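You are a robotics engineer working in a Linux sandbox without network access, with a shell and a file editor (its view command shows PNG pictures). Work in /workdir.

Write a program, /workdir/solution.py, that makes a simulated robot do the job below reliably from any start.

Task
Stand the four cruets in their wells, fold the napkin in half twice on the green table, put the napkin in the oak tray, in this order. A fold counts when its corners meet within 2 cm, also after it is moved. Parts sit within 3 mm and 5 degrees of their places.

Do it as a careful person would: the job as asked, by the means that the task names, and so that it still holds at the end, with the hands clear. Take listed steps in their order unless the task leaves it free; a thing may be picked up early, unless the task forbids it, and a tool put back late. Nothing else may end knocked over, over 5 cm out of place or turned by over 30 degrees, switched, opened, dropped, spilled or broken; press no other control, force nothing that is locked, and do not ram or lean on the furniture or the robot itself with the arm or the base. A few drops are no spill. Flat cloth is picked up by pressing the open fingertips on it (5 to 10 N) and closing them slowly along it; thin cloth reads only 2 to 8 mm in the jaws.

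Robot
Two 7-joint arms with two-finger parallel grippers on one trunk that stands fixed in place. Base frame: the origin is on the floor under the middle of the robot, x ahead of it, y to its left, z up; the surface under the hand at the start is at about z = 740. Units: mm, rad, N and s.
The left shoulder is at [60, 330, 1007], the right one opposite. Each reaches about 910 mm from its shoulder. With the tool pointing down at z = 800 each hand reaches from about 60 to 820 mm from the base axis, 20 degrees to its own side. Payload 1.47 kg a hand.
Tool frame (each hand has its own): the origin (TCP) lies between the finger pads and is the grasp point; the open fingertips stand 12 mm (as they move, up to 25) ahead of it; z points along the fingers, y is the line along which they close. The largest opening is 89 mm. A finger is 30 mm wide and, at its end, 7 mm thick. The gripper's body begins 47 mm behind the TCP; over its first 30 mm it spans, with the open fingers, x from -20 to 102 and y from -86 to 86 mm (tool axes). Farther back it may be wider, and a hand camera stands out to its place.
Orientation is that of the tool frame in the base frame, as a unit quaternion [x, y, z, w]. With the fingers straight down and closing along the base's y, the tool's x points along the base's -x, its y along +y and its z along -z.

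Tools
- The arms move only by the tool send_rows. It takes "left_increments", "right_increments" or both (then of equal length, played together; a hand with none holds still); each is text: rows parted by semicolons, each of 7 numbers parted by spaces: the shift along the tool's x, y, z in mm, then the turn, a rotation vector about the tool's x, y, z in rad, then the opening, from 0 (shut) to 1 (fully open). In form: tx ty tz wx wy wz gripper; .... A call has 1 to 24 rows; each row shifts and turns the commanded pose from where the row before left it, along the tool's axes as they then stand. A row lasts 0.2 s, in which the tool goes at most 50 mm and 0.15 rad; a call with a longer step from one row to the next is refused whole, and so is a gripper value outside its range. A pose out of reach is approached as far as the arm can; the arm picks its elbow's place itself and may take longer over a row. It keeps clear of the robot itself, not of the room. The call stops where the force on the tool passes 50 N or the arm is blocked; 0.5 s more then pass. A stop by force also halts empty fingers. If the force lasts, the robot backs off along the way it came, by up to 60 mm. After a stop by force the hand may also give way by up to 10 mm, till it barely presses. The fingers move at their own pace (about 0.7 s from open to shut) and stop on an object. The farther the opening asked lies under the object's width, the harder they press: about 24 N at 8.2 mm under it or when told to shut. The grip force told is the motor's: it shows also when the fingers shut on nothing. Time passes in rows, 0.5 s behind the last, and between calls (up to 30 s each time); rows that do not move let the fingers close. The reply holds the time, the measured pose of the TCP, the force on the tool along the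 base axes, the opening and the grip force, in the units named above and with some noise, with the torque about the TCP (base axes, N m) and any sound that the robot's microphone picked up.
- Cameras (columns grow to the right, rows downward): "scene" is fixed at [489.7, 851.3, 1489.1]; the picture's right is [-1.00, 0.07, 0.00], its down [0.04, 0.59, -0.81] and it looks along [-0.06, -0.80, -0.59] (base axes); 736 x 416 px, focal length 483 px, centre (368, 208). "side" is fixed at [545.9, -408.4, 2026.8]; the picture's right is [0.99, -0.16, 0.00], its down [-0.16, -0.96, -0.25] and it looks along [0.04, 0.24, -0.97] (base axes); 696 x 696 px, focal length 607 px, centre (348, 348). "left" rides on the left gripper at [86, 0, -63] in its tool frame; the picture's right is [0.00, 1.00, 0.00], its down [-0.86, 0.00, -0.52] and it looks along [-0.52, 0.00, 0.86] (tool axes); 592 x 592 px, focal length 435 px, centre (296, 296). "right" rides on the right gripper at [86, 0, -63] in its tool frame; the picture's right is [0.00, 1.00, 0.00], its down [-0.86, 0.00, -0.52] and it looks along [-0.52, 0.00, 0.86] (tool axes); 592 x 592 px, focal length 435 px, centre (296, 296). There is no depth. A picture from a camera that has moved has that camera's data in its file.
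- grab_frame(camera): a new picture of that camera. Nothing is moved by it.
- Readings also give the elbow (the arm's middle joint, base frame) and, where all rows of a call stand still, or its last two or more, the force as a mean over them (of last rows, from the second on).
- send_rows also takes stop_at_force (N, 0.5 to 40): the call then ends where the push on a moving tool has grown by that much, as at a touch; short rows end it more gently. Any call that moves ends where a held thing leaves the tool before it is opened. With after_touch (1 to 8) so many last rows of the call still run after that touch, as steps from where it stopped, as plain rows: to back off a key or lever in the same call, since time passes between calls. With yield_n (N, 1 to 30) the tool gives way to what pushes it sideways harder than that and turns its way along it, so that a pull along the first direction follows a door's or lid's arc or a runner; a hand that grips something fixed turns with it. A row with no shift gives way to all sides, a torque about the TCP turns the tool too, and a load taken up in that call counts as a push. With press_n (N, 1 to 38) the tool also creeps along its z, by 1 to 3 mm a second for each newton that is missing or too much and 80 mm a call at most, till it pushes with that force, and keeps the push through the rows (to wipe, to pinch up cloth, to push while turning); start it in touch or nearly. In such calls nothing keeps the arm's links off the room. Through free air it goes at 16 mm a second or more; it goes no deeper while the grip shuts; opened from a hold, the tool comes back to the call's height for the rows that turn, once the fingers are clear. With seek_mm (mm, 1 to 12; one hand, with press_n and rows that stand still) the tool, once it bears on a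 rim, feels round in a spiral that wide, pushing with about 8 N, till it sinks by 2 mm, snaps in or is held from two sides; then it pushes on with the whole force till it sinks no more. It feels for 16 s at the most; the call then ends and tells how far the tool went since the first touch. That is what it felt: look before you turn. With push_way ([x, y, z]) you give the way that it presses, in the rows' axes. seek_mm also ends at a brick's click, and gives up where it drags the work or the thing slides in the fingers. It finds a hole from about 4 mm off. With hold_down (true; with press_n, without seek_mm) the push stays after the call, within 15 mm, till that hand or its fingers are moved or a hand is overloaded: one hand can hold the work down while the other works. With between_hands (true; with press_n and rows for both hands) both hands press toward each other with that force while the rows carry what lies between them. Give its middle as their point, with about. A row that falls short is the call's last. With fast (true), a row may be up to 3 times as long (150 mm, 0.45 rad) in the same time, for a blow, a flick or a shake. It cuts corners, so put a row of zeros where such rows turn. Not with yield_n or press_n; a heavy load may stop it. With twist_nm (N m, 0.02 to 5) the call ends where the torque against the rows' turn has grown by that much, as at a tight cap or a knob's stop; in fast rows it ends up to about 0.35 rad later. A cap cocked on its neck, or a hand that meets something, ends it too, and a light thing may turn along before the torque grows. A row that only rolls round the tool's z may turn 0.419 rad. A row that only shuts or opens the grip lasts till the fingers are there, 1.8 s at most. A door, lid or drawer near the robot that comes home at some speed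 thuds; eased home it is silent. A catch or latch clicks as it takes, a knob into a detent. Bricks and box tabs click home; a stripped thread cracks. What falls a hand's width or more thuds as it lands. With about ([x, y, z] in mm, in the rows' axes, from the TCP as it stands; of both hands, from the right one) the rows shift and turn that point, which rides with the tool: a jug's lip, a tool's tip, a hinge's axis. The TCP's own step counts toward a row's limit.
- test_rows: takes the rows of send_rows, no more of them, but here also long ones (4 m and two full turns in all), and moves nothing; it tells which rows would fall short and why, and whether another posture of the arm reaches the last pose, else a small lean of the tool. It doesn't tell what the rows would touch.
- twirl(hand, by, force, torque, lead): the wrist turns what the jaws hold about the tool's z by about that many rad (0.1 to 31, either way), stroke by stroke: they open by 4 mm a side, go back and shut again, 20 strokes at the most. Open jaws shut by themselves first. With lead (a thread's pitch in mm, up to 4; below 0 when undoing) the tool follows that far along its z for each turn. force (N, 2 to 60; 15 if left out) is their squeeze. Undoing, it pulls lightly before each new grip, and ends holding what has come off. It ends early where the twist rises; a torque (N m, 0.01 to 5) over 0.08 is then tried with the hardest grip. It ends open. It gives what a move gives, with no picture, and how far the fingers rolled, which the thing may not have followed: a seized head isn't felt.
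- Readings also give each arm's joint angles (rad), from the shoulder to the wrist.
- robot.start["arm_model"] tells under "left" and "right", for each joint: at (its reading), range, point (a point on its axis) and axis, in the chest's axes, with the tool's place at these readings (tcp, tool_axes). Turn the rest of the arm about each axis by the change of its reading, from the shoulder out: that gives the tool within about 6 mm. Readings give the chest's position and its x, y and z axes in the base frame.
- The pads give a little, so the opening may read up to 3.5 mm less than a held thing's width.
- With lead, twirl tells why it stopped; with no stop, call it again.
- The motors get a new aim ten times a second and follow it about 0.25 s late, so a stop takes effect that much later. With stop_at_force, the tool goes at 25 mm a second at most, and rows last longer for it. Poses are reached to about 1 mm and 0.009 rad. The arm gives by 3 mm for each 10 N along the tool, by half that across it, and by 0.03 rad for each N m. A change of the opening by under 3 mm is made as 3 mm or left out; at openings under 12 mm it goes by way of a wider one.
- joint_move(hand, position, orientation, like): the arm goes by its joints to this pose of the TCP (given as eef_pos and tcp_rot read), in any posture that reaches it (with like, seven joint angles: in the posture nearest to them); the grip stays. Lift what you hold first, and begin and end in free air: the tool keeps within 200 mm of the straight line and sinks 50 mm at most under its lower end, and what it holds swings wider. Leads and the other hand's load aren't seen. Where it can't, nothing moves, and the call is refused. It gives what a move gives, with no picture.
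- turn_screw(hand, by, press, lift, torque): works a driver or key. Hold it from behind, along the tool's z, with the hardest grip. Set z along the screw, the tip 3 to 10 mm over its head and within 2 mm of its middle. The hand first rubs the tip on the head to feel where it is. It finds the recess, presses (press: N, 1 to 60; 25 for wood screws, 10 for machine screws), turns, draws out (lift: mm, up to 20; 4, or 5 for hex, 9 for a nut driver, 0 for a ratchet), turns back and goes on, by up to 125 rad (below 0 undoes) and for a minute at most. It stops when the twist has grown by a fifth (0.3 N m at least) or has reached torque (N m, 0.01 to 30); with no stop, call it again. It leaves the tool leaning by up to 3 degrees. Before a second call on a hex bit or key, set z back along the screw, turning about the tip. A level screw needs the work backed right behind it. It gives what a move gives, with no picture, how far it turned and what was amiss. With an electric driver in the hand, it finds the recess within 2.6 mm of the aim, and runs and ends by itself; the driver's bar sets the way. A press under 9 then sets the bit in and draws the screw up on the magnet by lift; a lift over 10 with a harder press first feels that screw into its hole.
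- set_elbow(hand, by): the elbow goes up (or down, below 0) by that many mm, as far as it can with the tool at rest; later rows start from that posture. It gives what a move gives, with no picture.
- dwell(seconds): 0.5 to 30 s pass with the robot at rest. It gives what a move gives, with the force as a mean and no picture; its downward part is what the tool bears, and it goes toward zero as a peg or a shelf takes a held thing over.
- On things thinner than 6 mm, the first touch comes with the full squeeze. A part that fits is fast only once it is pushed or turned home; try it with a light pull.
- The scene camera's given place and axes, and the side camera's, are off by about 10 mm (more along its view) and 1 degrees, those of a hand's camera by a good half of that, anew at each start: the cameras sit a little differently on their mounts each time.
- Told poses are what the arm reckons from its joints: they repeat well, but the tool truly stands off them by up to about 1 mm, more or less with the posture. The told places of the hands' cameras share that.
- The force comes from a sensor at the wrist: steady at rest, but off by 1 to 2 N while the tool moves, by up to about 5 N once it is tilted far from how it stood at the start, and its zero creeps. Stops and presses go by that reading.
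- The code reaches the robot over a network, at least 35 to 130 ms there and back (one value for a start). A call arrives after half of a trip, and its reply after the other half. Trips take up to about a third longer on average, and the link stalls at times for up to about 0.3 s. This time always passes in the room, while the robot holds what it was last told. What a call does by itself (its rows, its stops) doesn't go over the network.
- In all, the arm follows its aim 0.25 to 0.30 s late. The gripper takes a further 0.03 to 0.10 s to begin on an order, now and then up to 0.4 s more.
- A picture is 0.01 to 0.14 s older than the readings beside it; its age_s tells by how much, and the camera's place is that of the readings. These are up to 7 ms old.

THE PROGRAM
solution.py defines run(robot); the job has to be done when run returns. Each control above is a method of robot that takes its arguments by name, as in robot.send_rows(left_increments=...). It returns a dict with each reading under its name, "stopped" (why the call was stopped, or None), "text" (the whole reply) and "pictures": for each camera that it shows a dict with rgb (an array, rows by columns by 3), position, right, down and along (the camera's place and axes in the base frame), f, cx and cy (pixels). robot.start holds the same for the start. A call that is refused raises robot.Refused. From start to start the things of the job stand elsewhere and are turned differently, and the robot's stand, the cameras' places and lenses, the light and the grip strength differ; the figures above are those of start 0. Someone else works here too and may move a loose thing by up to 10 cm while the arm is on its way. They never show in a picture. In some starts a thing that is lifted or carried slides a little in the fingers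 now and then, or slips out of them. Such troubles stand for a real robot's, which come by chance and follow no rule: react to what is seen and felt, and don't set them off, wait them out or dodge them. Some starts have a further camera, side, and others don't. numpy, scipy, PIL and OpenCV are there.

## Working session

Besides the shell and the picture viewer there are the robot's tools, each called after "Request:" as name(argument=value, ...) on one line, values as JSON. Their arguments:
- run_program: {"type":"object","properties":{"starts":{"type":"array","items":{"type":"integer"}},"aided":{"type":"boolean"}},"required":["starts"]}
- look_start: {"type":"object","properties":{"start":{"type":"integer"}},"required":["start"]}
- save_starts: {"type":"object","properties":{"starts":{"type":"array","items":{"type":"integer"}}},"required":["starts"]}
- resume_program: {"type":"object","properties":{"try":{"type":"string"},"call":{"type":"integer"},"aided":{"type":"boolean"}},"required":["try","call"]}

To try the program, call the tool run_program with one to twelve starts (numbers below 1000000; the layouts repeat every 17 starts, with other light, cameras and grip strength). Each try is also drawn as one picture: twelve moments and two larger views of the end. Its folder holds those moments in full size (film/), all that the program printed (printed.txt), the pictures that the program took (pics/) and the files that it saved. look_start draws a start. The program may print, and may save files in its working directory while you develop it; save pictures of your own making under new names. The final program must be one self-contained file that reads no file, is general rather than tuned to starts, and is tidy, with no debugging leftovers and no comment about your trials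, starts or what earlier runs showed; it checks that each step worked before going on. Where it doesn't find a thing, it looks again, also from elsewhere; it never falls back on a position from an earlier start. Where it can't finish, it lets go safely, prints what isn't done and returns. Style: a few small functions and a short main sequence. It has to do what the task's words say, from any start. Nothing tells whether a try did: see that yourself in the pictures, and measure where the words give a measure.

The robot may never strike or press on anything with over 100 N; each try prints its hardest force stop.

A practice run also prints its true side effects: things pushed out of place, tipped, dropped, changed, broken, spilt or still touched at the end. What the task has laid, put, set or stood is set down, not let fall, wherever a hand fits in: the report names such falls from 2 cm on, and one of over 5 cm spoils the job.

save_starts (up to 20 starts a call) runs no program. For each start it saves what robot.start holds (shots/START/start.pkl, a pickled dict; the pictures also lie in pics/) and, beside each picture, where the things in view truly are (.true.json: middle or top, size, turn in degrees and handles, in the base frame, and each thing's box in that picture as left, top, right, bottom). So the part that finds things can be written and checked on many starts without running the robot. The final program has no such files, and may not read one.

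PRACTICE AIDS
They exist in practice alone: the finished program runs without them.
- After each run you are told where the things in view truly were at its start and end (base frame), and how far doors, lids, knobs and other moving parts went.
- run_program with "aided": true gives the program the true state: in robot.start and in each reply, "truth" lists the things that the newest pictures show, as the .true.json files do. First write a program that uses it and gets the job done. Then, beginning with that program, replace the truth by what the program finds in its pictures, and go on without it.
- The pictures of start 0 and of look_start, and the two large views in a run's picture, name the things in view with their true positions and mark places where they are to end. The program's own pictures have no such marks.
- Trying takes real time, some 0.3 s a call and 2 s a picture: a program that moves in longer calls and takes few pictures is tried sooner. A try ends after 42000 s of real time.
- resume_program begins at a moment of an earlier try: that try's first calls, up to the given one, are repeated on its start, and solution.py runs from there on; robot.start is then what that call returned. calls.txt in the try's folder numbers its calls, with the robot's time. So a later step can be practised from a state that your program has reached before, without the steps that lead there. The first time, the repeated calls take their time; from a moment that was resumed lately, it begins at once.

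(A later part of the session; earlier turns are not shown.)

```bash
cd /workdir && sed -n 421,830p solution.py
```

```text
def silhouette(view, cruet, feet, count=10):
    """The edges that a standing cruet shows: foot, sides, top and the rim of a shaker's cap."""
    front, whole = np.linspace(-70, 70, count), np.arange(2 * count) * 180 / count
    graze = np.degrees(np.arccos(min(0.9, cruet.radius / np.median(norm((view.eye - feet)[..., :2], axis=-1)))))
    parts = [(cruet.radius, 2.0, front), (cruet.top, cruet.height, whole)]
    parts += [(cruet.radius, np.linspace(8, cruet.shoulder, count), angle) for angle in (-graze, graze)]
    if cruet.shaker:
        parts += [(cruet.radius, cruet.shoulder, whole * 0.75 - 128), (cruet.radius, cruet.shoulder - 8, front)]
    else:
        parts += [(cruet.radius, cruet.shoulder, side * np.linspace(95, 120, count // 3)) for side in (-1, 1)]
    return around(view, feet, *np.concatenate([np.broadcast_arrays(*part) for part in parts], axis=1))


def fallen_silhouette(view, cruet, feet, axis):
    """The edges that a cruet on its side shows: its flanks, both ends and the rim of its cap or cork."""
    heights = np.linspace(4, cruet.height - 5, 9)
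    radii = np.interp(heights, [cruet.shoulder, cruet.shoulder + 22], [cruet.radius, cruet.top])
    flanks = [around(view, feet, radii, heights, np.full(9, angle), axis) for angle in (-87, 87)]
    rim = (cruet.radius, cruet.height - 12, 12) if cruet.shaker else (cruet.top, cruet.height - 12, 5)
    rings = [around(view, feet, radius, height, np.linspace(-60, 60, count), axis)[0]
             for radius, height, count in ((cruet.radius, 0, 6), (cruet.top, cruet.height, 5), rim)]
    return np.concatenate(flanks + [(points, np.broadcast_to(axis, points.shape)) for points in rings], axis=-2)


def edge_share(view, points, normals):
    """The share of an outline that the picture shows."""
    width, tangents = 1.6 * np.maximum(1, view.grain(points)), np.gradient(points, axis=-2)
    across = view.contrast(points, normals, width)
    along = view.contrast(points, tangents / norm(tangents, axis=-1, keepdims=True), width)
    in_view = np.maximum(np.sum(across > 0, axis=-1), 0.8 * across.shape[-1])
    return np.tanh(np.maximum(across - along, 0) / 0.15).sum(axis=-1) / in_view


def outlined(view, cruet, feet):
    return edge_share(view, *silhouette(view, cruet, feet, 6))


def coloured(view, cruet, feet, axis=UP):
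    """How well the colours fit this cruet at each of the places, from 0 to 1. Backlit, white looks grey."""
    def colours(radius, height, angle):
        return view.colours(around(view, feet, radius, height, angle, axis)[0])
    body = np.median(colours(cruet.radius, np.repeat([24, 35, 46], 3), np.tile([-40, 0, 40], 3)), axis=-2)
    light = np.mean(body - np.median(colours(cruet.radius + 12, 0, np.linspace(-100, 100, 9)), axis=-2), axis=-1)
    glint = colours(cruet.radius - 2, cruet.height - 2, np.linspace(-90, 90, 13)).mean(axis=-1).max(axis=-1)
    red, yellow = body[:, 0] - body[:, 1], body[:, 1] - body[:, 2]
    shaker = [0.45 - red, 0.45 - yellow, glint - np.median(view.image) + 0.3]
    margins = {"white": [light + 0.6, *shaker], "black": [-light, *shaker],
               "red": [red - 0.02, 0.5 - yellow], "yellow": [yellow - 0.2, 0.45 - red]}[cruet.colour]
    return np.nan_to_num(np.clip(np.min(margins, axis=0) / 0.2, 0, 1))


def likeness(views, cruet, feet):
    """How much the pictures look like this cruet standing at each of the places, from 0 to 1."""
    score = np.zeros(len(feet))
    for view in views:
        top = view.contrast(*around(view, feet, cruet.top + 1, cruet.height, np.arange(8) * 45), 5)
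        likely = top.mean(axis=-1) > 0.1
        if likely.any():
            score[likely] += outlined(view, cruet, feet[likely]) * coloured(view, cruet, feet[likely])
    return score / len(views)


def spot_cruet(views, cruet, feet):
    """The foot of a cruet that stands at or near one of these places. None if it is not seen."""
    score = likeness(views, cruet, feet)
    if score.max(initial=0) < 0.56 - 0.06 * len(views):
        return None
    return fit(views, lambda view, foot: silhouette(view, cruet, foot), feet[score.argmax()], np.array([4, 4, 0.01]))[0]


def fallen_likeness(views, cruet, feet, axis):
    """How much the pictures look like this cruet lying with its foot at each of the places, from 0 to 1."""
    score = np.zeros(len(feet))
    flanks = [view.contrast(*around(view, feet, cruet.radius, 25, [-90, 90], axis), 5) for view in views]
    likely = np.mean(np.minimum(flanks, 0.2), axis=(0, 2)) > 0.14
    if likely.any():
        for view in views:
            share = edge_share(view, *fallen_silhouette(view, cruet, feet[likely], axis))
            score[likely] += share * coloured(view, cruet, feet[likely], axis)
    return score / len(views)


def spot_fallen(views, cruet, places):
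    """The foot (None if there is none) and the heading of the top of a cruet that lies at one of these places."""
    def best(middles, headings):
        scores = np.array([fallen_likeness(views, cruet, middles - unit(way) * 30, unit(way)) for way in headings])
        way, middle = np.unravel_index(scores.argmax(), scores.shape)
        return scores.max(), middles[middle], headings[way]
    _, middle, heading = best(places + UP * cruet.radius, np.arange(0, 360, 10))
    either_way = np.add.outer([heading, heading + 180], np.arange(-12, 13, 3)).ravel()
    score, middle, heading = best(grid(middle, 9, 1.0).reshape(-1, 3), either_way)
    lies = score > max(0.55, likeness(views, cruet, places).max())
    return middle - unit(heading) * 30 if lies else None, heading


def fit_cruets(views, places):
    """Calibrate a camera on the cruets that all of its views show; tells whether that worked."""
    found = {cruet: [spot_cruet([view], cruet, places) for view in views] for cruet in CRUETS}
    found = [(cruet, feet) for cruet, feet in found.items()
             if all(foot is not None for foot in feet) and np.ptp(feet, axis=0).max() < 50]
    if len(found) < 2:
        return False
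    sightings = [(view, foot, lambda values, i=i: at(values[2 * i:], TABLE))
                 for i, (_, feet) in enumerate(found) for view, foot in zip(views, feet)]

    def outline(view, values):
        parts = [silhouette(view, cruet, at(values[2 * i:], TABLE)) for i, (cruet, _) in enumerate(found)]
        return np.concatenate(parts, axis=1)
    return calibrate(views, sightings, outline, np.ravel([np.mean(feet, axis=0)[:2] for _, feet in found])) is not None


def fit_foot(view, cruet, foot):
    """The foot of a cruet between the fingers, by its edges alone."""
    feet = grid(foot, 12, 1.5).reshape(-1, 3)
    score = outlined(view, cruet, feet) - 0.012 * norm(feet - foot, axis=1)
    return fit([view], lambda _, values: silhouette(view, cruet, values, 14), feet[score.argmax()],
               np.array([3, 3, 0.01]), (8, 5, 3))[0]


def fit_sunk(view, cruet, foot):
    """The foot of a held cruet that may have slid down in the fingers."""
    feet, front = foot - UP * np.arange(-3.0, 36)[:, None], np.linspace(-45, 45, 9)
    body = view.colours(around(view, foot, cruet.radius, 8, front)[0])
    inside, outside = (norm(view.colours(around(view, feet, cruet.radius + side, 2, front)[0]) - body, axis=-1)
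                       for side in (-1.5, 1.5))
    score = outlined(view, cruet, feet) + np.mean(np.minimum(outside, 0.4) - np.minimum(inside, 0.4), axis=-1)
    return fit([view], lambda _, values: silhouette(view, cruet, values, 14), feet[score.argmax()],
               np.array([0.03, 0.03, 3]), (4, 3))[0]


def stands_in(view, cruet, well):
    """Whether what shows above the well is this cruet, upright and sunk to the floor."""
    sunk = RIM - FLOOR - 2
    showing = replace(cruet, shoulder=cruet.shoulder - sunk, height=cruet.height - sunk)
    feet = grid(at(well, FLOOR + sunk), 14, 1.0).reshape(-1, 3)
    score = outlined(view, showing, feet)
    foot = feet[score.argmax()]
    top = edge_share(view, *around(view, foot, showing.top, showing.height, np.arange(0, 360, 18)))
    return min(score.max(), top) > 0.55 and norm((foot - well)[:2]) < 8


def cloth_outline(corners, z):
    """Points along the sides of a four-cornered piece of cloth, and their normals."""
    corners = np.c_[np.reshape(corners, (4, 2)), np.full(4, z)]
    sides = np.roll(corners, -1, axis=0) - corners
    points = corners[:, None] + sides[:, None] * np.linspace(0.04, 0.96, 30)[:, None]
    return points.reshape(-1, 3), np.repeat(np.cross(sides, UP) / norm(sides, axis=1, keepdims=True), 30, axis=0)


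def lengths(corners):
    """Of the far, left, near and right side."""
    return norm(np.roll(corners, -1, axis=0) - corners, axis=1)


def excess(corners, size):
    """By how much each side is longer than that of flat cloth of this size; opposite sides share a column."""
    return lengths(corners).reshape(2, 2) - size[::-1] + 2


def fit_cloth(view, size, z):
    """Corners (far right, far left, near left, near right) of blue cloth of about this size, or None;
    and the share of the straight lines between them that its edges follow."""
    def blue(colours):
        return 1.3 * colours[..., 2] - colours[..., 1]
    usual = np.median(blue(view.image))
    score, (*middle, yaw) = spot_rectangle(view, lambda colours: np.clip(blue(colours) - usual, -0.05, 0.45),
                                           size, z, np.arange(-45, 45, 3))
    if score < 0.13:
        return None, 0.0
    guess = [middle + (unit(yaw) * size[0] * ahead + unit(yaw + 90) * size[1] * left)[:2] / 2
             for ahead, left in ((1, -1), (1, 1), (-1, 1), (-1, -1))]
    corners, share = fit([view], lambda _, values: cloth_outline(values, z), np.ravel(guess), 12.0, (14, 8, 4, 3))
    return np.c_[corners.reshape(4, 2), np.full(4, z)], share


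def spot_cloth(view, size, z):
    """The best outline of cloth that lies flat, or else is shortened by a ridge along or across it."""
    best = -np.inf, None, 0.0
    for ridge in ((0, 0), (25, 0), (0, 25)):
        corners, share = fit_cloth(view, np.subtract(size, ridge), z)
        merit = -np.inf if corners is None else share - excess(corners, size).max() / 200 - sum(ridge) / 800
        if merit > best[0]:
            best = merit, corners, share
    return best[1:]


# ---------------------------------------------------------------- the cruets

GRASP = 50.0            # height of the grip above a cruet's foot
LYING_GRASP = 33.0      # and above the table, when it has fallen over
SLIDE = 10.0            # a cruet that has slid farther than this in the fingers is set down and gripped anew
WELL_TUCK = 130.0       # keeps the right elbow off the wall behind the tray
TRAY_LOOKOUTS = PARK[RIGHT][0], (560, -130, 1100), (450, -60, 1120)
CRUET_LOOKOUTS = ((500, 100, 1120), 90), ((500, 400, 1100), 270)
SEARCH = (400, 300), (650, 300), (450, 20), (700, 20)
TIPPING_WRIST = np.array([345.0, -10.0, 0.0])       # above this place the right wrist can lay the hand nearly level


def find_tray(bot, scene):
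    """Look for the tray from high up; gives the view that shows it."""
    known = scene.tray is not None
    for pos in ([on_tray(scene.tray, 70, 100, 1080)] if known else []) + list(TRAY_LOOKOUTS):
        view = bot.look_from(RIGHT, pos, -90, PARK[RIGHT][2])
        tray = spot_tray(view, scene.tray[2] if known else None)
        if tray is not None:
            scene.tray = tray
            return view
    raise Failed("the tray is not to be seen")


def measure_tray(bot, scene):
    """Circle the empty wells with the right hand's camera."""
    for _ in range(3):
        find_tray(bot, scene)
        yaw, views = scene.tray[2], []
        bot.swing(RIGHT, on_tray(scene.tray, WELLS_AHEAD, 30, 930), down(yaw - 90), WELL_TUCK)
        for ahead, left, z, turn in ((0, 30, 930, -90), (-30, 0, 930, -180), (0, -30, 930, -260), (0, 30, 840, -260),
                                     (0, 0, 840, -175), (0, 0, 840, -90)):
            bot.go(RIGHT, on_tray(scene.tray, WELLS_AHEAD + ahead, left, z), down(yaw + turn))
            views.append(bot.look(RIGHT))
        tray = fit_tray(views, scene.tray)
        if tray is not None:
            scene.tray = tray
            return
    raise Failed("the wells are not to be made out")


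def distance(hand, points):
    return norm(points[..., :2] - SHOULDER[hand], axis=-1)


def hand_for(point):
    return RIGHT if distance(RIGHT, point) <= REACH else LEFT


def tuck_for(hand, point):
    return np.interp(point[1], [-150, 100], [WELL_TUCK, 60]) * (hand == RIGHT)


def room(points, others):
    """How far the nearest of the other cruets stands from these points, as far as that matters."""
    return min([norm((point - other)[:2]) for point in points for other in others] + [75])


def others_of(scene, cruet):
    """The places that the other cruets take up now or later."""
    return [*scene.feet.values(), *(well_of(scene.tray, other) for other in CRUETS if other != cruet)]


def places(scene, cruet, centre, half):
    """Where near centre this cruet may stand: on the table, off the leaflet behind the tray and off the others."""
    feet = grid(at(centre, 0), half, 3.0).reshape(-1, 3)
    feet[:, 2] = ground_at(scene.tray, feet)
    ahead, left = (feet[:, :2] - scene.tray[:2]).T
    free = (ahead > -200) & (left > -130) & ((ahead < 250) | (left > 380)) & (distance(LEFT, feet) < 1100)
    for other in [foot for which, foot in scene.feet.items() if which != cruet]:
        free &= norm((feet - other)[:, :2], axis=1) > 25
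    return feet[free]


def note_cruet(scene, cruet, views, centre, half):
    """Look for a standing cruet near centre; gives its foot, which the scene keeps, or None."""
    foot = spot_cruet(views, cruet, places(scene, cruet, centre, half))
    if foot is not None:
        scene.feet[cruet] = foot
    return foot


def survey_cruets(bot, scene):
    """See the cruets from both sides with the left hand's camera, which calibrates it too."""
    views = [bot.look_from(LEFT, *lookout) for lookout in CRUET_LOOKOUTS]
    middle = np.mean([view.eye for view in views], axis=0)
    fit_cruets(views, places(scene, None, middle, 330))
    for some in (views, views[:1], views[1:]):
        for cruet in reversed(CRUETS):
            if cruet not in scene.feet:
                note_cruet(scene, cruet, some, middle, 330)
    scene.table = views[0]


def look_around(bot, scene, place):
    """Two views of a place, from either side of the arm's way to it."""
    hand = hand_for(place)
    bearing = heading_of(place[:2] - SHOULDER[hand])
    middle = at(SHOULDER[hand], 1050) + unit(bearing) * np.clip(distance(hand, place) - 40, 260, 540)
    middle[1] = max(middle[1], scene.tray[1] + 130)
    spots = [middle + unit(bearing + turn) * 90 for turn in (-90, 90)]
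    return [bot.look_from(hand, spot, heading_of(place - spot), tuck_for(hand, spot)) for spot in spots]


def take_fallen(bot, cruet, hand, point, rot):
    """Grip a lying cruet and lift it; tells whether the hand holds it."""
    bot.park(OTHER[hand])
    bot.swing(hand, at(point, ALOFT), rot, tuck_for(hand, point))
    bot.go(hand, point + UP * 70, rot, 2 * cruet.radius + 20)
    if not bot.go(hand, point, stop_at_force=6):
        bot.grip([hand], [2 * cruet.radius + 4, 0])
    if not holds(bot, hand, cruet):
        bot.grip([hand], [2 * cruet.radius + 20])
    bot.go(hand, at(point, ALOFT))
    return holds(bot, hand, cruet)


def put_fallen(bot, cruet, hand, point, rot):
    """Bring the held cruet to the table and let go of it; gives the place."""
    if not bot.swing(hand, at(point, ALOFT), rot, tuck_for(hand, point)):
        bot.go(hand, point + UP * 25, rot)
    if holds(bot, hand, cruet):
        bot.go(hand, point - UP * 10, stop_at_force=3, step=4)
    bot.grip([hand], [2 * cruet.radius + 4, 2 * cruet.radius + 20])
    bot.go(hand, at(bot.pos(hand), ALOFT))
    return bot.pos(hand)


def stand_up(bot, scene, cruet, point, heading):
    """Lay a fallen cruet in a free lane, its top ahead; or, where it lies so, take it aslant and tip it upright.

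    Gives the place to look for it afterwards."""
    others = others_of(scene, cruet)
    free = max(range(-120, 21, 20), key=lambda y: min(abs(y - other[1]) for other in others))
    lane = np.array([490, free, TABLE + LYING_GRASP])

    def cost(yaw):
        roll = abs(wrap(yaw + 180 - heading_of(point[:2] - SHOULDER[hand_for(point)])))
        return max(roll, 120) - 2 * room([point - unit(yaw) * out for out in (50, 90)], others)
    if norm(point - lane) < 30 and abs(wrap(heading)) < 15:
        hand, taken, goal = RIGHT, down(heading + 180, 30, heading + 180), lane + [90, 0, 3]
        outward = heading_of(goal - TIPPING_WRIST)
        put = down(outward + 180, 60, outward)
    else:
        yaw = min(heading, heading + 180, key=cost)
        hand, taken, goal, put = hand_for(point), down(yaw), lane, down(yaw - heading)
    return put_fallen(bot, cruet, hand, goal, put) if take_fallen(bot, cruet, hand, point, taken) else point


def find_cruet(bot, scene, cruet):
    """Search the table for a cruet, beginning where it was left, and stand it up if it has fallen over.

    Tells whether it stands. One that lies hard by the others has to wait until they are gone."""
    waiting = [at(place, TABLE) for place in (scene.left_at.get(cruet, SEARCH[1]), *SEARCH, scene.tray)]
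    for _ in range(14):
        place = waiting.pop(0)
        views = look_around(bot, scene, place)
        foot, heading = spot_fallen(views, cruet, places(scene, cruet, place, 180))
        if foot is not None:
            point = foot + unit(heading) * 36 + UP * (LYING_GRASP - cruet.radius)
            if room([point], scene.feet.values()) < cruet.radius + 45:
                break
            scene.left_at[cruet] = at(stand_up(bot, scene, cruet, point, heading), TABLE)
            waiting[:0] = scene.left_at[cruet], place
        elif note_cruet(scene, cruet, views, place, 180) is not None:
            return True
        if not waiting:
            break
    return False


def grasp_rotation(hand, foot, cruet, others):
    """Fingers and camera clear of the other cruets; leaning outward where the arm is at full stretch."""
    bearing, beyond = heading_of(foot[:2] - SHOULDER[hand]), distance(hand, foot) - REACH
    rolls = np.arange(-40, 41, 10) if beyond > 0 else np.arange(-130, 101, 10)

    def cost(yaw):
        across = unit(yaw + 90)
        fingers = room([foot + across * side * (cruet.radius + out) for side in (-1, 1) for out in (0, 30)], others)
        camera = room([foot - unit(yaw) * out for out in (40, 80)], others)
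        return abs(wrap(yaw - (bearing + 180 if hand == LEFT else 270))) / 90 - fingers / 5 - min(camera, 50) / 20
    yaw = min(bearing + 180 + SIDE[hand] * rolls, key=cost)
    return down(yaw, beyond / 3 + 8 if beyond > 0 else 0, yaw + 180)


def holds(bot, hand, cruet):
    return abs(bot.gap(hand) - 2 * cruet.radius + 0.5) < 2.5


def foot_held(bot, hand, hold):
    return bot.pos(hand) + bot.rot(hand).apply(hold)


def approach(bot, scene, cruet, hand):
    """Bring the open hand over the cruet; tells whether it stands where it was last seen."""
    foot = scene.feet.pop(cruet)
    rot = grasp_rotation(hand, foot, cruet, others_of(scene, cruet))
    bot.park(OTHER[hand])
    bot.swing(hand, at(foot, ALOFT + 15), rot, tuck_for(hand, foot))
    bot.go(hand, foot + UP * 122, rot, 2 * cruet.radius + 26)
    seen = note_cruet(scene, cruet, [bot.look(hand)], foot, 50)
    return seen is not None and norm(seen - foot) < 20


def take(bot, scene, cruet, hand):
    """Grip the cruet under the hand; gives its foot in the tool's frame, or None."""
    width, foot = 2 * cruet.radius, scene.feet.pop(cruet)
    bot.go(hand, foot + UP * 115)
    if not bot.go(hand, foot + UP * GRASP, stop_at_force=6):
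        foot = fit_foot(bot.look(hand), cruet, foot)
        if not bot.go(hand, foot + UP * GRASP, stop_at_force=6):
            bot.grip([hand], [width + 4, 0])
        if holds(bot, hand, cruet):
            return bot.rot(hand).inv().apply(fit_foot(bot.look(hand), cruet, foot) - bot.pos(hand))
        bot.grip([hand], [width + 26])
    bot.go(hand, at(bot.pos(hand), ALOFT))
    return None


def secure(bot, hand, cruet, hold):
    """Whether the cruet is still squeezed and has not slid far."""
    if not holds(bot, hand, cruet) or bot.now[hand + "_grasp_force"] < 10:
        return False
    foot = foot_held(bot, hand, hold)
```

```bash
cd /workdir && sed -n 831,1223p solution.py
```

```text
    return foot[2] - fit_sunk(bot.look(hand), cruet, foot)[2] < SLIDE


def carry(bot, scene, cruet, hand, hold, goal, rot):
    """Take the held cruet to above a point, as low as the other things allow; tells whether that went well."""
    start = bot.pos(hand)
    way = np.linspace(start, goal, 50)[:, :2]
    crowded = any(norm(way - other[:2], axis=1).min() < 75 for other in scene.feet.values())
    z = ALOFT if crowded or ground_at(scene.tray, start) > TABLE else start[2] + 45
    if bot.go(hand, start + UP * 25) or not secure(bot, hand, cruet, hold):
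        return False
    stopped = bot.go(hand, at(start, z)) or bot.go(hand, at(goal, z), rot, step=30)
    return not stopped and secure(bot, hand, cruet, hold)


def set_down(bot, scene, cruet, hand, hold):
    """Lower the cruet, if it is still between the fingers, until it stands; and let go."""
    if bot.gap(hand) > cruet.radius:
        foot = foot_held(bot, hand, hold)
        scene.feet[cruet] = at(foot, ground_at(scene.tray, foot))
        bot.go(hand, bot.pos(hand) + scene.feet[cruet] - foot - UP * 6, stop_at_force=4, step=4)
    bot.grip([hand], [2 * cruet.radius + 24])
    bot.go(hand, at(bot.pos(hand), ALOFT))


def relay_spot(scene, foot):
    """An even, free place that both hands reach: not far from foot, but well off the edges of table and napkin."""
    spots = grid(np.array([450, 300, TABLE]), 200, 10.0).reshape(-1, 3)
    spots = spots[(distance(RIGHT, spots) < REACH - 15) & (distance(LEFT, spots) > 280)]
    rings = np.concatenate([circle(12) * radius for radius in (10, 25, 50, 80)])
    uneven = np.nan_to_num(scene.table.colours(spots[:, None] + rings).std(axis=1).max(axis=1), nan=1)
    crowding = sum(np.maximum(0, 90 - norm(spots - other, axis=1)) for other in scene.feet.values())
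    return spots[np.argmin(norm(spots - foot, axis=1) + 3000 * uneven + 100 * crowding)]


def relay(bot, scene, cruet, hold):
    """The left hand sets its cruet down where the right hand reaches it."""
    foot = foot_held(bot, LEFT, hold)
    spot = relay_spot(scene, foot)
    before, after = (heading_of(point[:2] - SHOULDER[LEFT]) for point in (foot, spot))
    turn = Rot.from_euler("z", after - before, degrees=True)
    carry(bot, scene, cruet, LEFT, hold, spot + turn.apply(bot.pos(LEFT) - foot), turn * bot.rot(LEFT))
    set_down(bot, scene, cruet, LEFT, hold)


def sink(bot, well, hold, feel):
    """Lower the held cruet into the well; tells whether it reached the floor. With feel, it may search on the rim."""
    def above_floor():
        return foot_held(bot, RIGHT, hold)[2] - FLOOR
    rot, lead = bot.rot(RIGHT), bot.rot(RIGHT).apply(hold)
    for _ in range(2):
        bot.go(RIGHT, well - lead + UP * 14, rot)
    bot.go(RIGHT, at(well, FLOOR - 8) - lead, rot, stop_at_force=5, step=3)
    before = np.inf
    while 3 < above_floor() < before - 1:
        before = above_floor()
        bot.grip([RIGHT], [0] * 8, press_n=10)
    if above_floor() > 4 and feel:
        bot.grip([RIGHT], [0] * 3, press_n=10, seek_mm=6)
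    return above_floor() < 4


def beside_wells(scene):
    return on_tray(scene.tray, WELLS_AHEAD, 260, ALOFT)


def seat(bot, scene, cruet, hold):
    """Look at the well and at the held cruet and put one in the other; tells whether it is in.

    The hand comes from beside the tray, and goes back there with a cruet that does not go in."""
    for feel in (False, False, True):
        rot = down(scene.tray[2] - 90)
        if ground_at(scene.tray, bot.pos(RIGHT)) == TABLE or bot.pos(RIGHT)[2] > ALOFT + 50:
            bot.swing(RIGHT, beside_wells(scene), rot, WELL_TUCK)
        if not holds(bot, RIGHT, cruet) or bot.go(RIGHT, at(well_of(scene.tray, cruet), ALOFT), rot):
            break
        view = bot.look(RIGHT)
        tray = fit_well(view, scene.tray, cruet)
        if tray is None:
            find_tray(bot, scene)
            continue
        slid = bot.rot(RIGHT).inv().apply(fit_sunk(view, cruet, foot_held(bot, RIGHT, hold)) - bot.pos(RIGHT))
        scene.tray = tray
        if norm(slid - hold) > SLIDE:
            break
        if sink(bot, well_of(tray, cruet), slid, feel):
            return True
        bot.go(RIGHT, at(bot.pos(RIGHT), ALOFT))
    if holds(bot, RIGHT, cruet):
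        bot.go(RIGHT, beside_wells(scene))
    return False


def seen_in_well(bot, scene, cruet):
    well = well_of(scene.tray, cruet)
    bot.go(RIGHT, at(well, ALOFT), down(scene.tray[2] - 90))
    return stands_in(bot.look(RIGHT), cruet, well)


def insert(bot, scene, cruet, hold):
    """The right hand stands its cruet in the well; tells whether it is seen to stand there."""
    arrived = carry(bot, scene, cruet, RIGHT, hold, beside_wells(scene), down(scene.tray[2] - 90))
    if not (arrived and seat(bot, scene, cruet, hold)):
        set_down(bot, scene, cruet, RIGHT, hold)
        return False
    bot.grip([RIGHT], [2 * cruet.radius + 16])
    bot.go(RIGHT, at(bot.pos(RIGHT), ALOFT))
    return seen_in_well(bot, scene, cruet)


def stand_cruet(bot, scene, cruet):
    """Bring a cruet from wherever it is to its well; tells whether that worked."""
    for _ in range(8):
        if cruet not in scene.feet and not find_cruet(bot, scene, cruet):
            break
        hand = hand_for(scene.feet[cruet])
        hold = take(bot, scene, cruet, hand) if approach(bot, scene, cruet, hand) else None
        if hold is not None and hand == LEFT:
            relay(bot, scene, cruet, hold)
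        done = hold is not None and hand == RIGHT and insert(bot, scene, cruet, hold)
        scene.left_at[cruet] = bot.pos(hand)
        if done:
            return True
    return False


def stand_cruets(bot, scene):
    measure_tray(bot, scene)
    survey_cruets(bot, scene)
    seated = []
    for _ in range(3):
        seated += [cruet for cruet in CRUETS if cruet not in seated and stand_cruet(bot, scene, cruet)]
        bot.grip([RIGHT], [OPEN])
        view = find_tray(bot, scene)
        seated = [cruet for cruet in seated
                  if stands_in(view, cruet, well_of(scene.tray, cruet)) or seen_in_well(bot, scene, cruet)]
        if len(seated) == len(CRUETS):
            return
    raise Failed("not in their wells: " + ", ".join(cruet.name for cruet in CRUETS if cruet not in seated))


# ---------------------------------------------------------------- the napkin

WHOLE, STRIP, PACK = (NAPKIN, NAPKIN), (NAPKIN / 2, NAPKIN), (NAPKIN / 2, NAPKIN / 2)
FOLDING_PLACE = np.array([570.0, 10.0])     # of the first crease: there both hands reach all of the strip


def find_napkin(bot, scene, size):
    """Look at the napkin from the robot's side, until it lies in the middle of the view."""
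    guess = on_tray(scene.tray, 20, 360, TABLE) if scene.napkin is None else scene.napkin.mean(axis=0)
    guesses = [guess, guess + [0, 170, 0], guess - [0, 170, 0], guess + [120, 0, 0]]
    for _ in range(6):
        middle = guesses.pop(0)
        view = bot.look_from(RIGHT, at(middle - [130, 0, 0], 1120), 0)
        corners, share = spot_cloth(view, size, TABLE + 2)
        if corners is not None and norm((corners.mean(axis=0) - middle)[:2]) < 50:
            scene.napkin, scene.straight = corners, share
            return
        if corners is not None:
            guesses.insert(0, corners.mean(axis=0))
        if not guesses:
            break
    raise Failed("the napkin is not to be seen")


def squeeze(bot, hands):
    """Fingers that bear on the table may stop short of their full force: let them take hold anew."""
    for _ in range(4):
        anew = {hand: [(bot.pos(hand), bot.rot(hand), gap) for gap in (bot.gap(hand) + 5, 0, 0)]
                for hand in hands if bot.now[hand + "_grasp_force"] < 15}
        if anew:
            bot.play(anew)


def thickness(bot, hand):
    """Of the cloth between the fingers, as it would read under their full force."""
    return bot.gap(hand) - (28 - bot.now[hand + "_grasp_force"]) / 50


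def bear_on(bot, spots, opening, force):
    """Come down until the fingertips press on the cloth, at {hand: (point, rotation, ...)}."""
    for above in (40, 3):
        bot.line({hand: (point - rot.apply([0, 0, tip(opening)]) + UP * above, rot, opening)
                  for hand, (point, rot, *_) in spots.items()}, step=25)
    bot.grip(spots, [opening] * 3, press_n=force)


def slide(bot, spots, opening, rows, force):
    """Open or close the fingers in so many steps, while their tips bear on the cloth."""
    def shift(hand, gap):
        (_, rot, drift), before = spots[hand], bot.asked[hand]
        return drift * (before - gap) + rot.apply([0, 0, tip(before) - tip(gap)])
    bot.play({hand: [(bot.pos(hand) + shift(hand, gap) + [0.1 * (-1) ** row, 0, 0], bot.rot(hand), gap)
                     for row, gap in enumerate([*np.linspace(bot.asked[hand], opening, rows + 1)[1:], opening])]
              for hand in spots}, press_n=force)


def pinch(bot, spots, opening, force, rows, least):
    """Press the open fingertips on the cloth and close them along it; tells whether they hold enough of it.

    That is judged after a small lift, since friction on the table can hold the fingers apart. If they do not,
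    they spread it out again. spots is {hand: (point, rotation, its drift for each mm that the fingers close)},
    least is {hand: thickness}."""
    bear_on(bot, spots, opening, force)
    slide(bot, spots, 0, rows, force)
    squeeze(bot, spots)
    bot.play({hand: [(bot.pos(hand) + UP * 18, bot.rot(hand), 0)] * 5 for hand in spots})
    if all(least[hand] <= thickness(bot, hand) < 6 for hand in spots):
        return True
    bot.line({hand: (bot.pos(hand) - UP * 17, None, None) for hand in spots}, step=6)
    bot.grip(spots, [0, 0], press_n=8)
    slide(bot, spots, 70, 3, 8)
    release(bot, spots, UP * 40, 70)
    return False


def release(bot, hands, away, opening=24):
    """Open the fingers, draw them off the cloth and lift them."""
    for _ in range(2):
        if not bot.line({hand: (bot.pos(hand) + UP * 3, None, opening) for hand in hands}):
            break
    bot.line({hand: (bot.pos(hand) + away, None, opening) for hand in hands}, step=30)
    upright = {hand: down(heading_of(bot.rot(hand).apply([-1, 0, 0]))) for hand in hands}
    bot.line({hand: (at(bot.pos(hand), ALOFT), upright[hand], OPEN) for hand in hands})


def lay(bot, ends, rots, heading, lean):
    """Lift the cloth by its middle line so that it hangs doubled, draw it down on the table and let go."""
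    paths = {hand: [] for hand in ends}
    for t in np.linspace(0, 1, 13):
        ahead, height = (np.interp(t, [0, 0.4, 0.92, 1], way) for way in ([-235, -135, -14, 0], [162, 140, 15, 10]))
        trailing = Rot.from_rotvec(unit(heading + 90) * np.radians(lean * max(0, t - 0.3) / 0.7))
        for hand, end in ends.items():
            rot = trailing * rots[hand]
            paths[hand].append((end + unit(heading) * ahead + UP * height - rot.apply([0, 0, 25]), rot, 0))
    bot.line({hand: (bot.pos(hand) + UP * 158, None, None) for hand in ends}, step=30)
    bot.line({hand: (path[0][0] + UP * 14, path[0][1], None) for hand, path in paths.items()}, step=30)
    bot.play(paths)
    release(bot, ends, UP * 60 + unit(heading) * 35)


def is_neat(scene, size):
    """Where the corners do not meet, the outline is crooked or not the size of the folded napkin."""
    sides = excess(scene.napkin, size)
    return scene.straight > 0.75 and abs(sides).max() < 20 and abs(sides.mean(axis=0)).max() < 12


def span(bot, right, left, inside):
    """Bring the hands over the two ends of a line across the napkin; gives their spots on it."""
    spots = {hand: (at(end - unit(heading_of(outward)) * inside, TABLE + 1), down(heading_of(outward)), 0)
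             for hand, end, outward in ((RIGHT, right, right - left), (LEFT, left, left - right))}
    for hand, (point, rot, _) in spots.items():
        bot.swing(hand, at(point, ALOFT), rot)
    return spots


def smooth(bot, scene, size):
    """Bear on both ends of the shorter diagonal and stroke outward, by as much as it is too short."""
    right, left = min(scene.napkin[[0, 2]], scene.napkin[[3, 1]], key=lambda ends: norm(ends[1] - ends[0]))
    stroke = unit(heading_of(left - right)) * np.clip(norm(size) + 4 - norm(left - right), 8, 50) / 2
    bear_on(bot, span(bot, right, left, 55), 24, 5)
    bot.line({hand: (bot.pos(hand) + stroke * SIDE[hand], None, None) for hand in SIDE}, step=3, press_n=5)
    release(bot, SIDE, UP * 40)


def flatten(bot, scene, size):
    """Look at the napkin, and smooth it for as long as ridges make it too short or too narrow."""
    find_napkin(bot, scene, size)
    for _ in range(5):
        if excess(scene.napkin, size).mean(axis=0).min() > (-13 if size == WHOLE else -9):
            return
        if scene.straight < 0.4:
            raise Failed("the napkin is too rumpled to be smoothed")
        smooth(bot, scene, size)
        find_napkin(bot, scene, size)


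def lay_strip(bot, scene):
    """Take the napkin at both ends of its middle line and lay it down as a strip."""
    far_right, far_left, near_left, near_right = scene.napkin
    spots = span(bot, (far_right + near_right) / 2, (far_left + near_left) / 2, 24)
    if not pinch(bot, spots, 46, 6, 10, {LEFT: 1.0, RIGHT: 1.0}):
        return False
    crease = at(np.maximum(FOLDING_PLACE, scene.tray[:2] + [30, 330]), TABLE)
    ends = {hand: crease + [0, 145 * SIDE[hand], 0] for hand in SIDE}
    lay(bot, ends, {LEFT: down(90), RIGHT: down(-90)}, 0, 25)
    scene.napkin = np.array([crease - [65, 0, 0]] * 4)
    return True


def fold_once(bot, scene):
    for _ in range(4):
        flatten(bot, scene, WHOLE)
        if lay_strip(bot, scene):
            flatten(bot, scene, STRIP)
            if is_neat(scene, STRIP):
                return
            raise Failed("the corners of the first fold do not meet")
    raise Failed("the fingers get no hold of the napkin")


def lay_pack(bot, scene):
    """Take the strip across its middle and lay it down doubled.

    The fingertips lean and bear with their outer corners, so that they gather the lower layer too."""
    far_right, far_left, near_left, near_right = scene.napkin
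    yaw = heading_of(far_left + near_left - far_right - near_right) - 90
    middle, half = scene.napkin.mean(axis=0), np.mean(lengths(scene.napkin)[1::2]) / 2
    far = middle + unit(yaw) * (half - 18) + unit(yaw + 90) * 1.4 + UP * 1.8
    near = middle - unit(yaw) * (half - 22) - unit(yaw + 90) * 1.5 + UP * 2.5
    spots = {LEFT: (far, down(yaw + 180, 10, yaw + 180), 0), RIGHT: (near, down(yaw, 14, yaw), 0)}
    bot.swing(LEFT, far + [30, 200, 190], down(yaw + 180), -180)
    bot.swing(RIGHT, near + UP * 130, down(yaw), -35)
    bot.go(LEFT, far + UP * 130)
    held = pinch(bot, spots, 48, 10, 1, {LEFT: 2.2, RIGHT: 2.75})
    if held:
        crease = np.array([FOLDING_PLACE[0] - 65, middle[1] - 40, TABLE])
        ends = {hand: crease + [(norm(far - near) / 2 + 1) * SIDE[hand], 0, 0] for hand in SIDE}
        lay(bot, ends, {LEFT: down(180, 10, 180), RIGHT: down(0, 14, 0)}, -90, 15)
        scene.napkin = np.array([crease + [0, 70, 0]] * 4)
    bot.go(LEFT, bot.pos(LEFT) + [0, 350, 30])
    return held


def take_pack(bot, scene):
    """The right hand takes the folded napkin by its last crease, and lifts that a little."""
    for _ in range(4):
        far_right, _, _, near_right = scene.napkin
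        inward = unit(heading_of(far_right - near_right) + 90)
        point, rot = at((far_right + near_right) / 2 + inward * 5, TABLE + 4), down(heading_of(inward) + 90)
        bot.swing(RIGHT, at(point, ALOFT), rot, 120)
        if pinch(bot, {RIGHT: (point, rot, inward / 2)}, 50, 12, 10, {RIGHT: 2.55}):
            bot.go(RIGHT, at(bot.pos(RIGHT) - inward * 10, TABLE + 50), step=20)
            return
        find_napkin(bot, scene, PACK)
    raise Failed("the fingers get no hold of the folded napkin")


def fold_again(bot, scene):
    for _ in range(8):
        if lay_pack(bot, scene):
            find_napkin(bot, scene, PACK)
            if is_neat(scene, PACK):
                return
            raise Failed("the corners of the second fold do not meet")
        flatten(bot, scene, STRIP)
    raise Failed("the fingers do not get hold of both layers of the napkin")


def put_in_tray(bot, scene):
    """Draw the folded napkin over the rim and into the compartment."""
    find_tray(bot, scene)
    take_pack(bot, scene)
    for left, z in ((190, 90), (60, 90), (-65, 50)):
        bot.go(RIGHT, on_tray(scene.tray, COMPARTMENT_AHEAD + 2, left, TABLE + z), down(scene.tray[2] - 180), step=20)
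    onward = unit(scene.tray[2] - 90)
    bot.go(RIGHT, bot.pos(RIGHT) + onward * 10, None, 30, step=5)
    bot.go(RIGHT, bot.pos(RIGHT) + onward * 15 + UP * 40, step=10)
    bot.go(RIGHT, on_tray(scene.tray, 20, 100, ALOFT), None, OPEN, step=30)
    view = bot.look_from(RIGHT, on_tray(scene.tray, 70, 100, 1080), -90, PARK[RIGHT][2])
    scene.napkin, scene.straight = spot_cloth(view, PACK, FLOOR + 4)
    middle = on_tray(scene.tray, COMPARTMENT_AHEAD, 0, FLOOR)
    if scene.napkin is None or norm(scene.napkin.mean(axis=0) - middle) > 35:
        raise Failed("the napkin does not lie in the compartment")
    if not is_neat(scene, PACK):
        raise Failed("the corners of the napkin have come apart on the way into the tray")


# ---------------------------------------------------------------- the job

STEPS = ((stand_cruets, "stand the cruets in their wells"), (fold_once, "fold the napkin in half"),
         (fold_again, "fold it in half again"), (put_in_tray, "put it in the tray"))


def let_go(bot):
    """Set down what the hands may hold, and lift them clear."""
    for hand in SIDE:
        if bot.asked[hand] == 0 and bot.gap(hand) > 1:
            bot.go(hand, at(bot.pos(hand), TABLE + 35), stop_at_force=5)
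        bot.grip([hand], [min(OPEN, bot.gap(hand) + 20)])
        bot.go(hand, at(bot.pos(hand), max(ALOFT, bot.pos(hand)[2])))


def run(robot):
    bot, scene = Bot(robot), Scene()
    for index, (step, _) in enumerate(STEPS):
        try:
            step(bot, scene)
        except (Failed, robot.Refused) as trouble:
            let_go(bot)
            print(f"Stopped: {trouble}. Not done: {'; '.join(name for _, name in STEPS[index:])}.")
            return
    print("The cruets stand in their wells and the folded napkin lies in the tray.")
```

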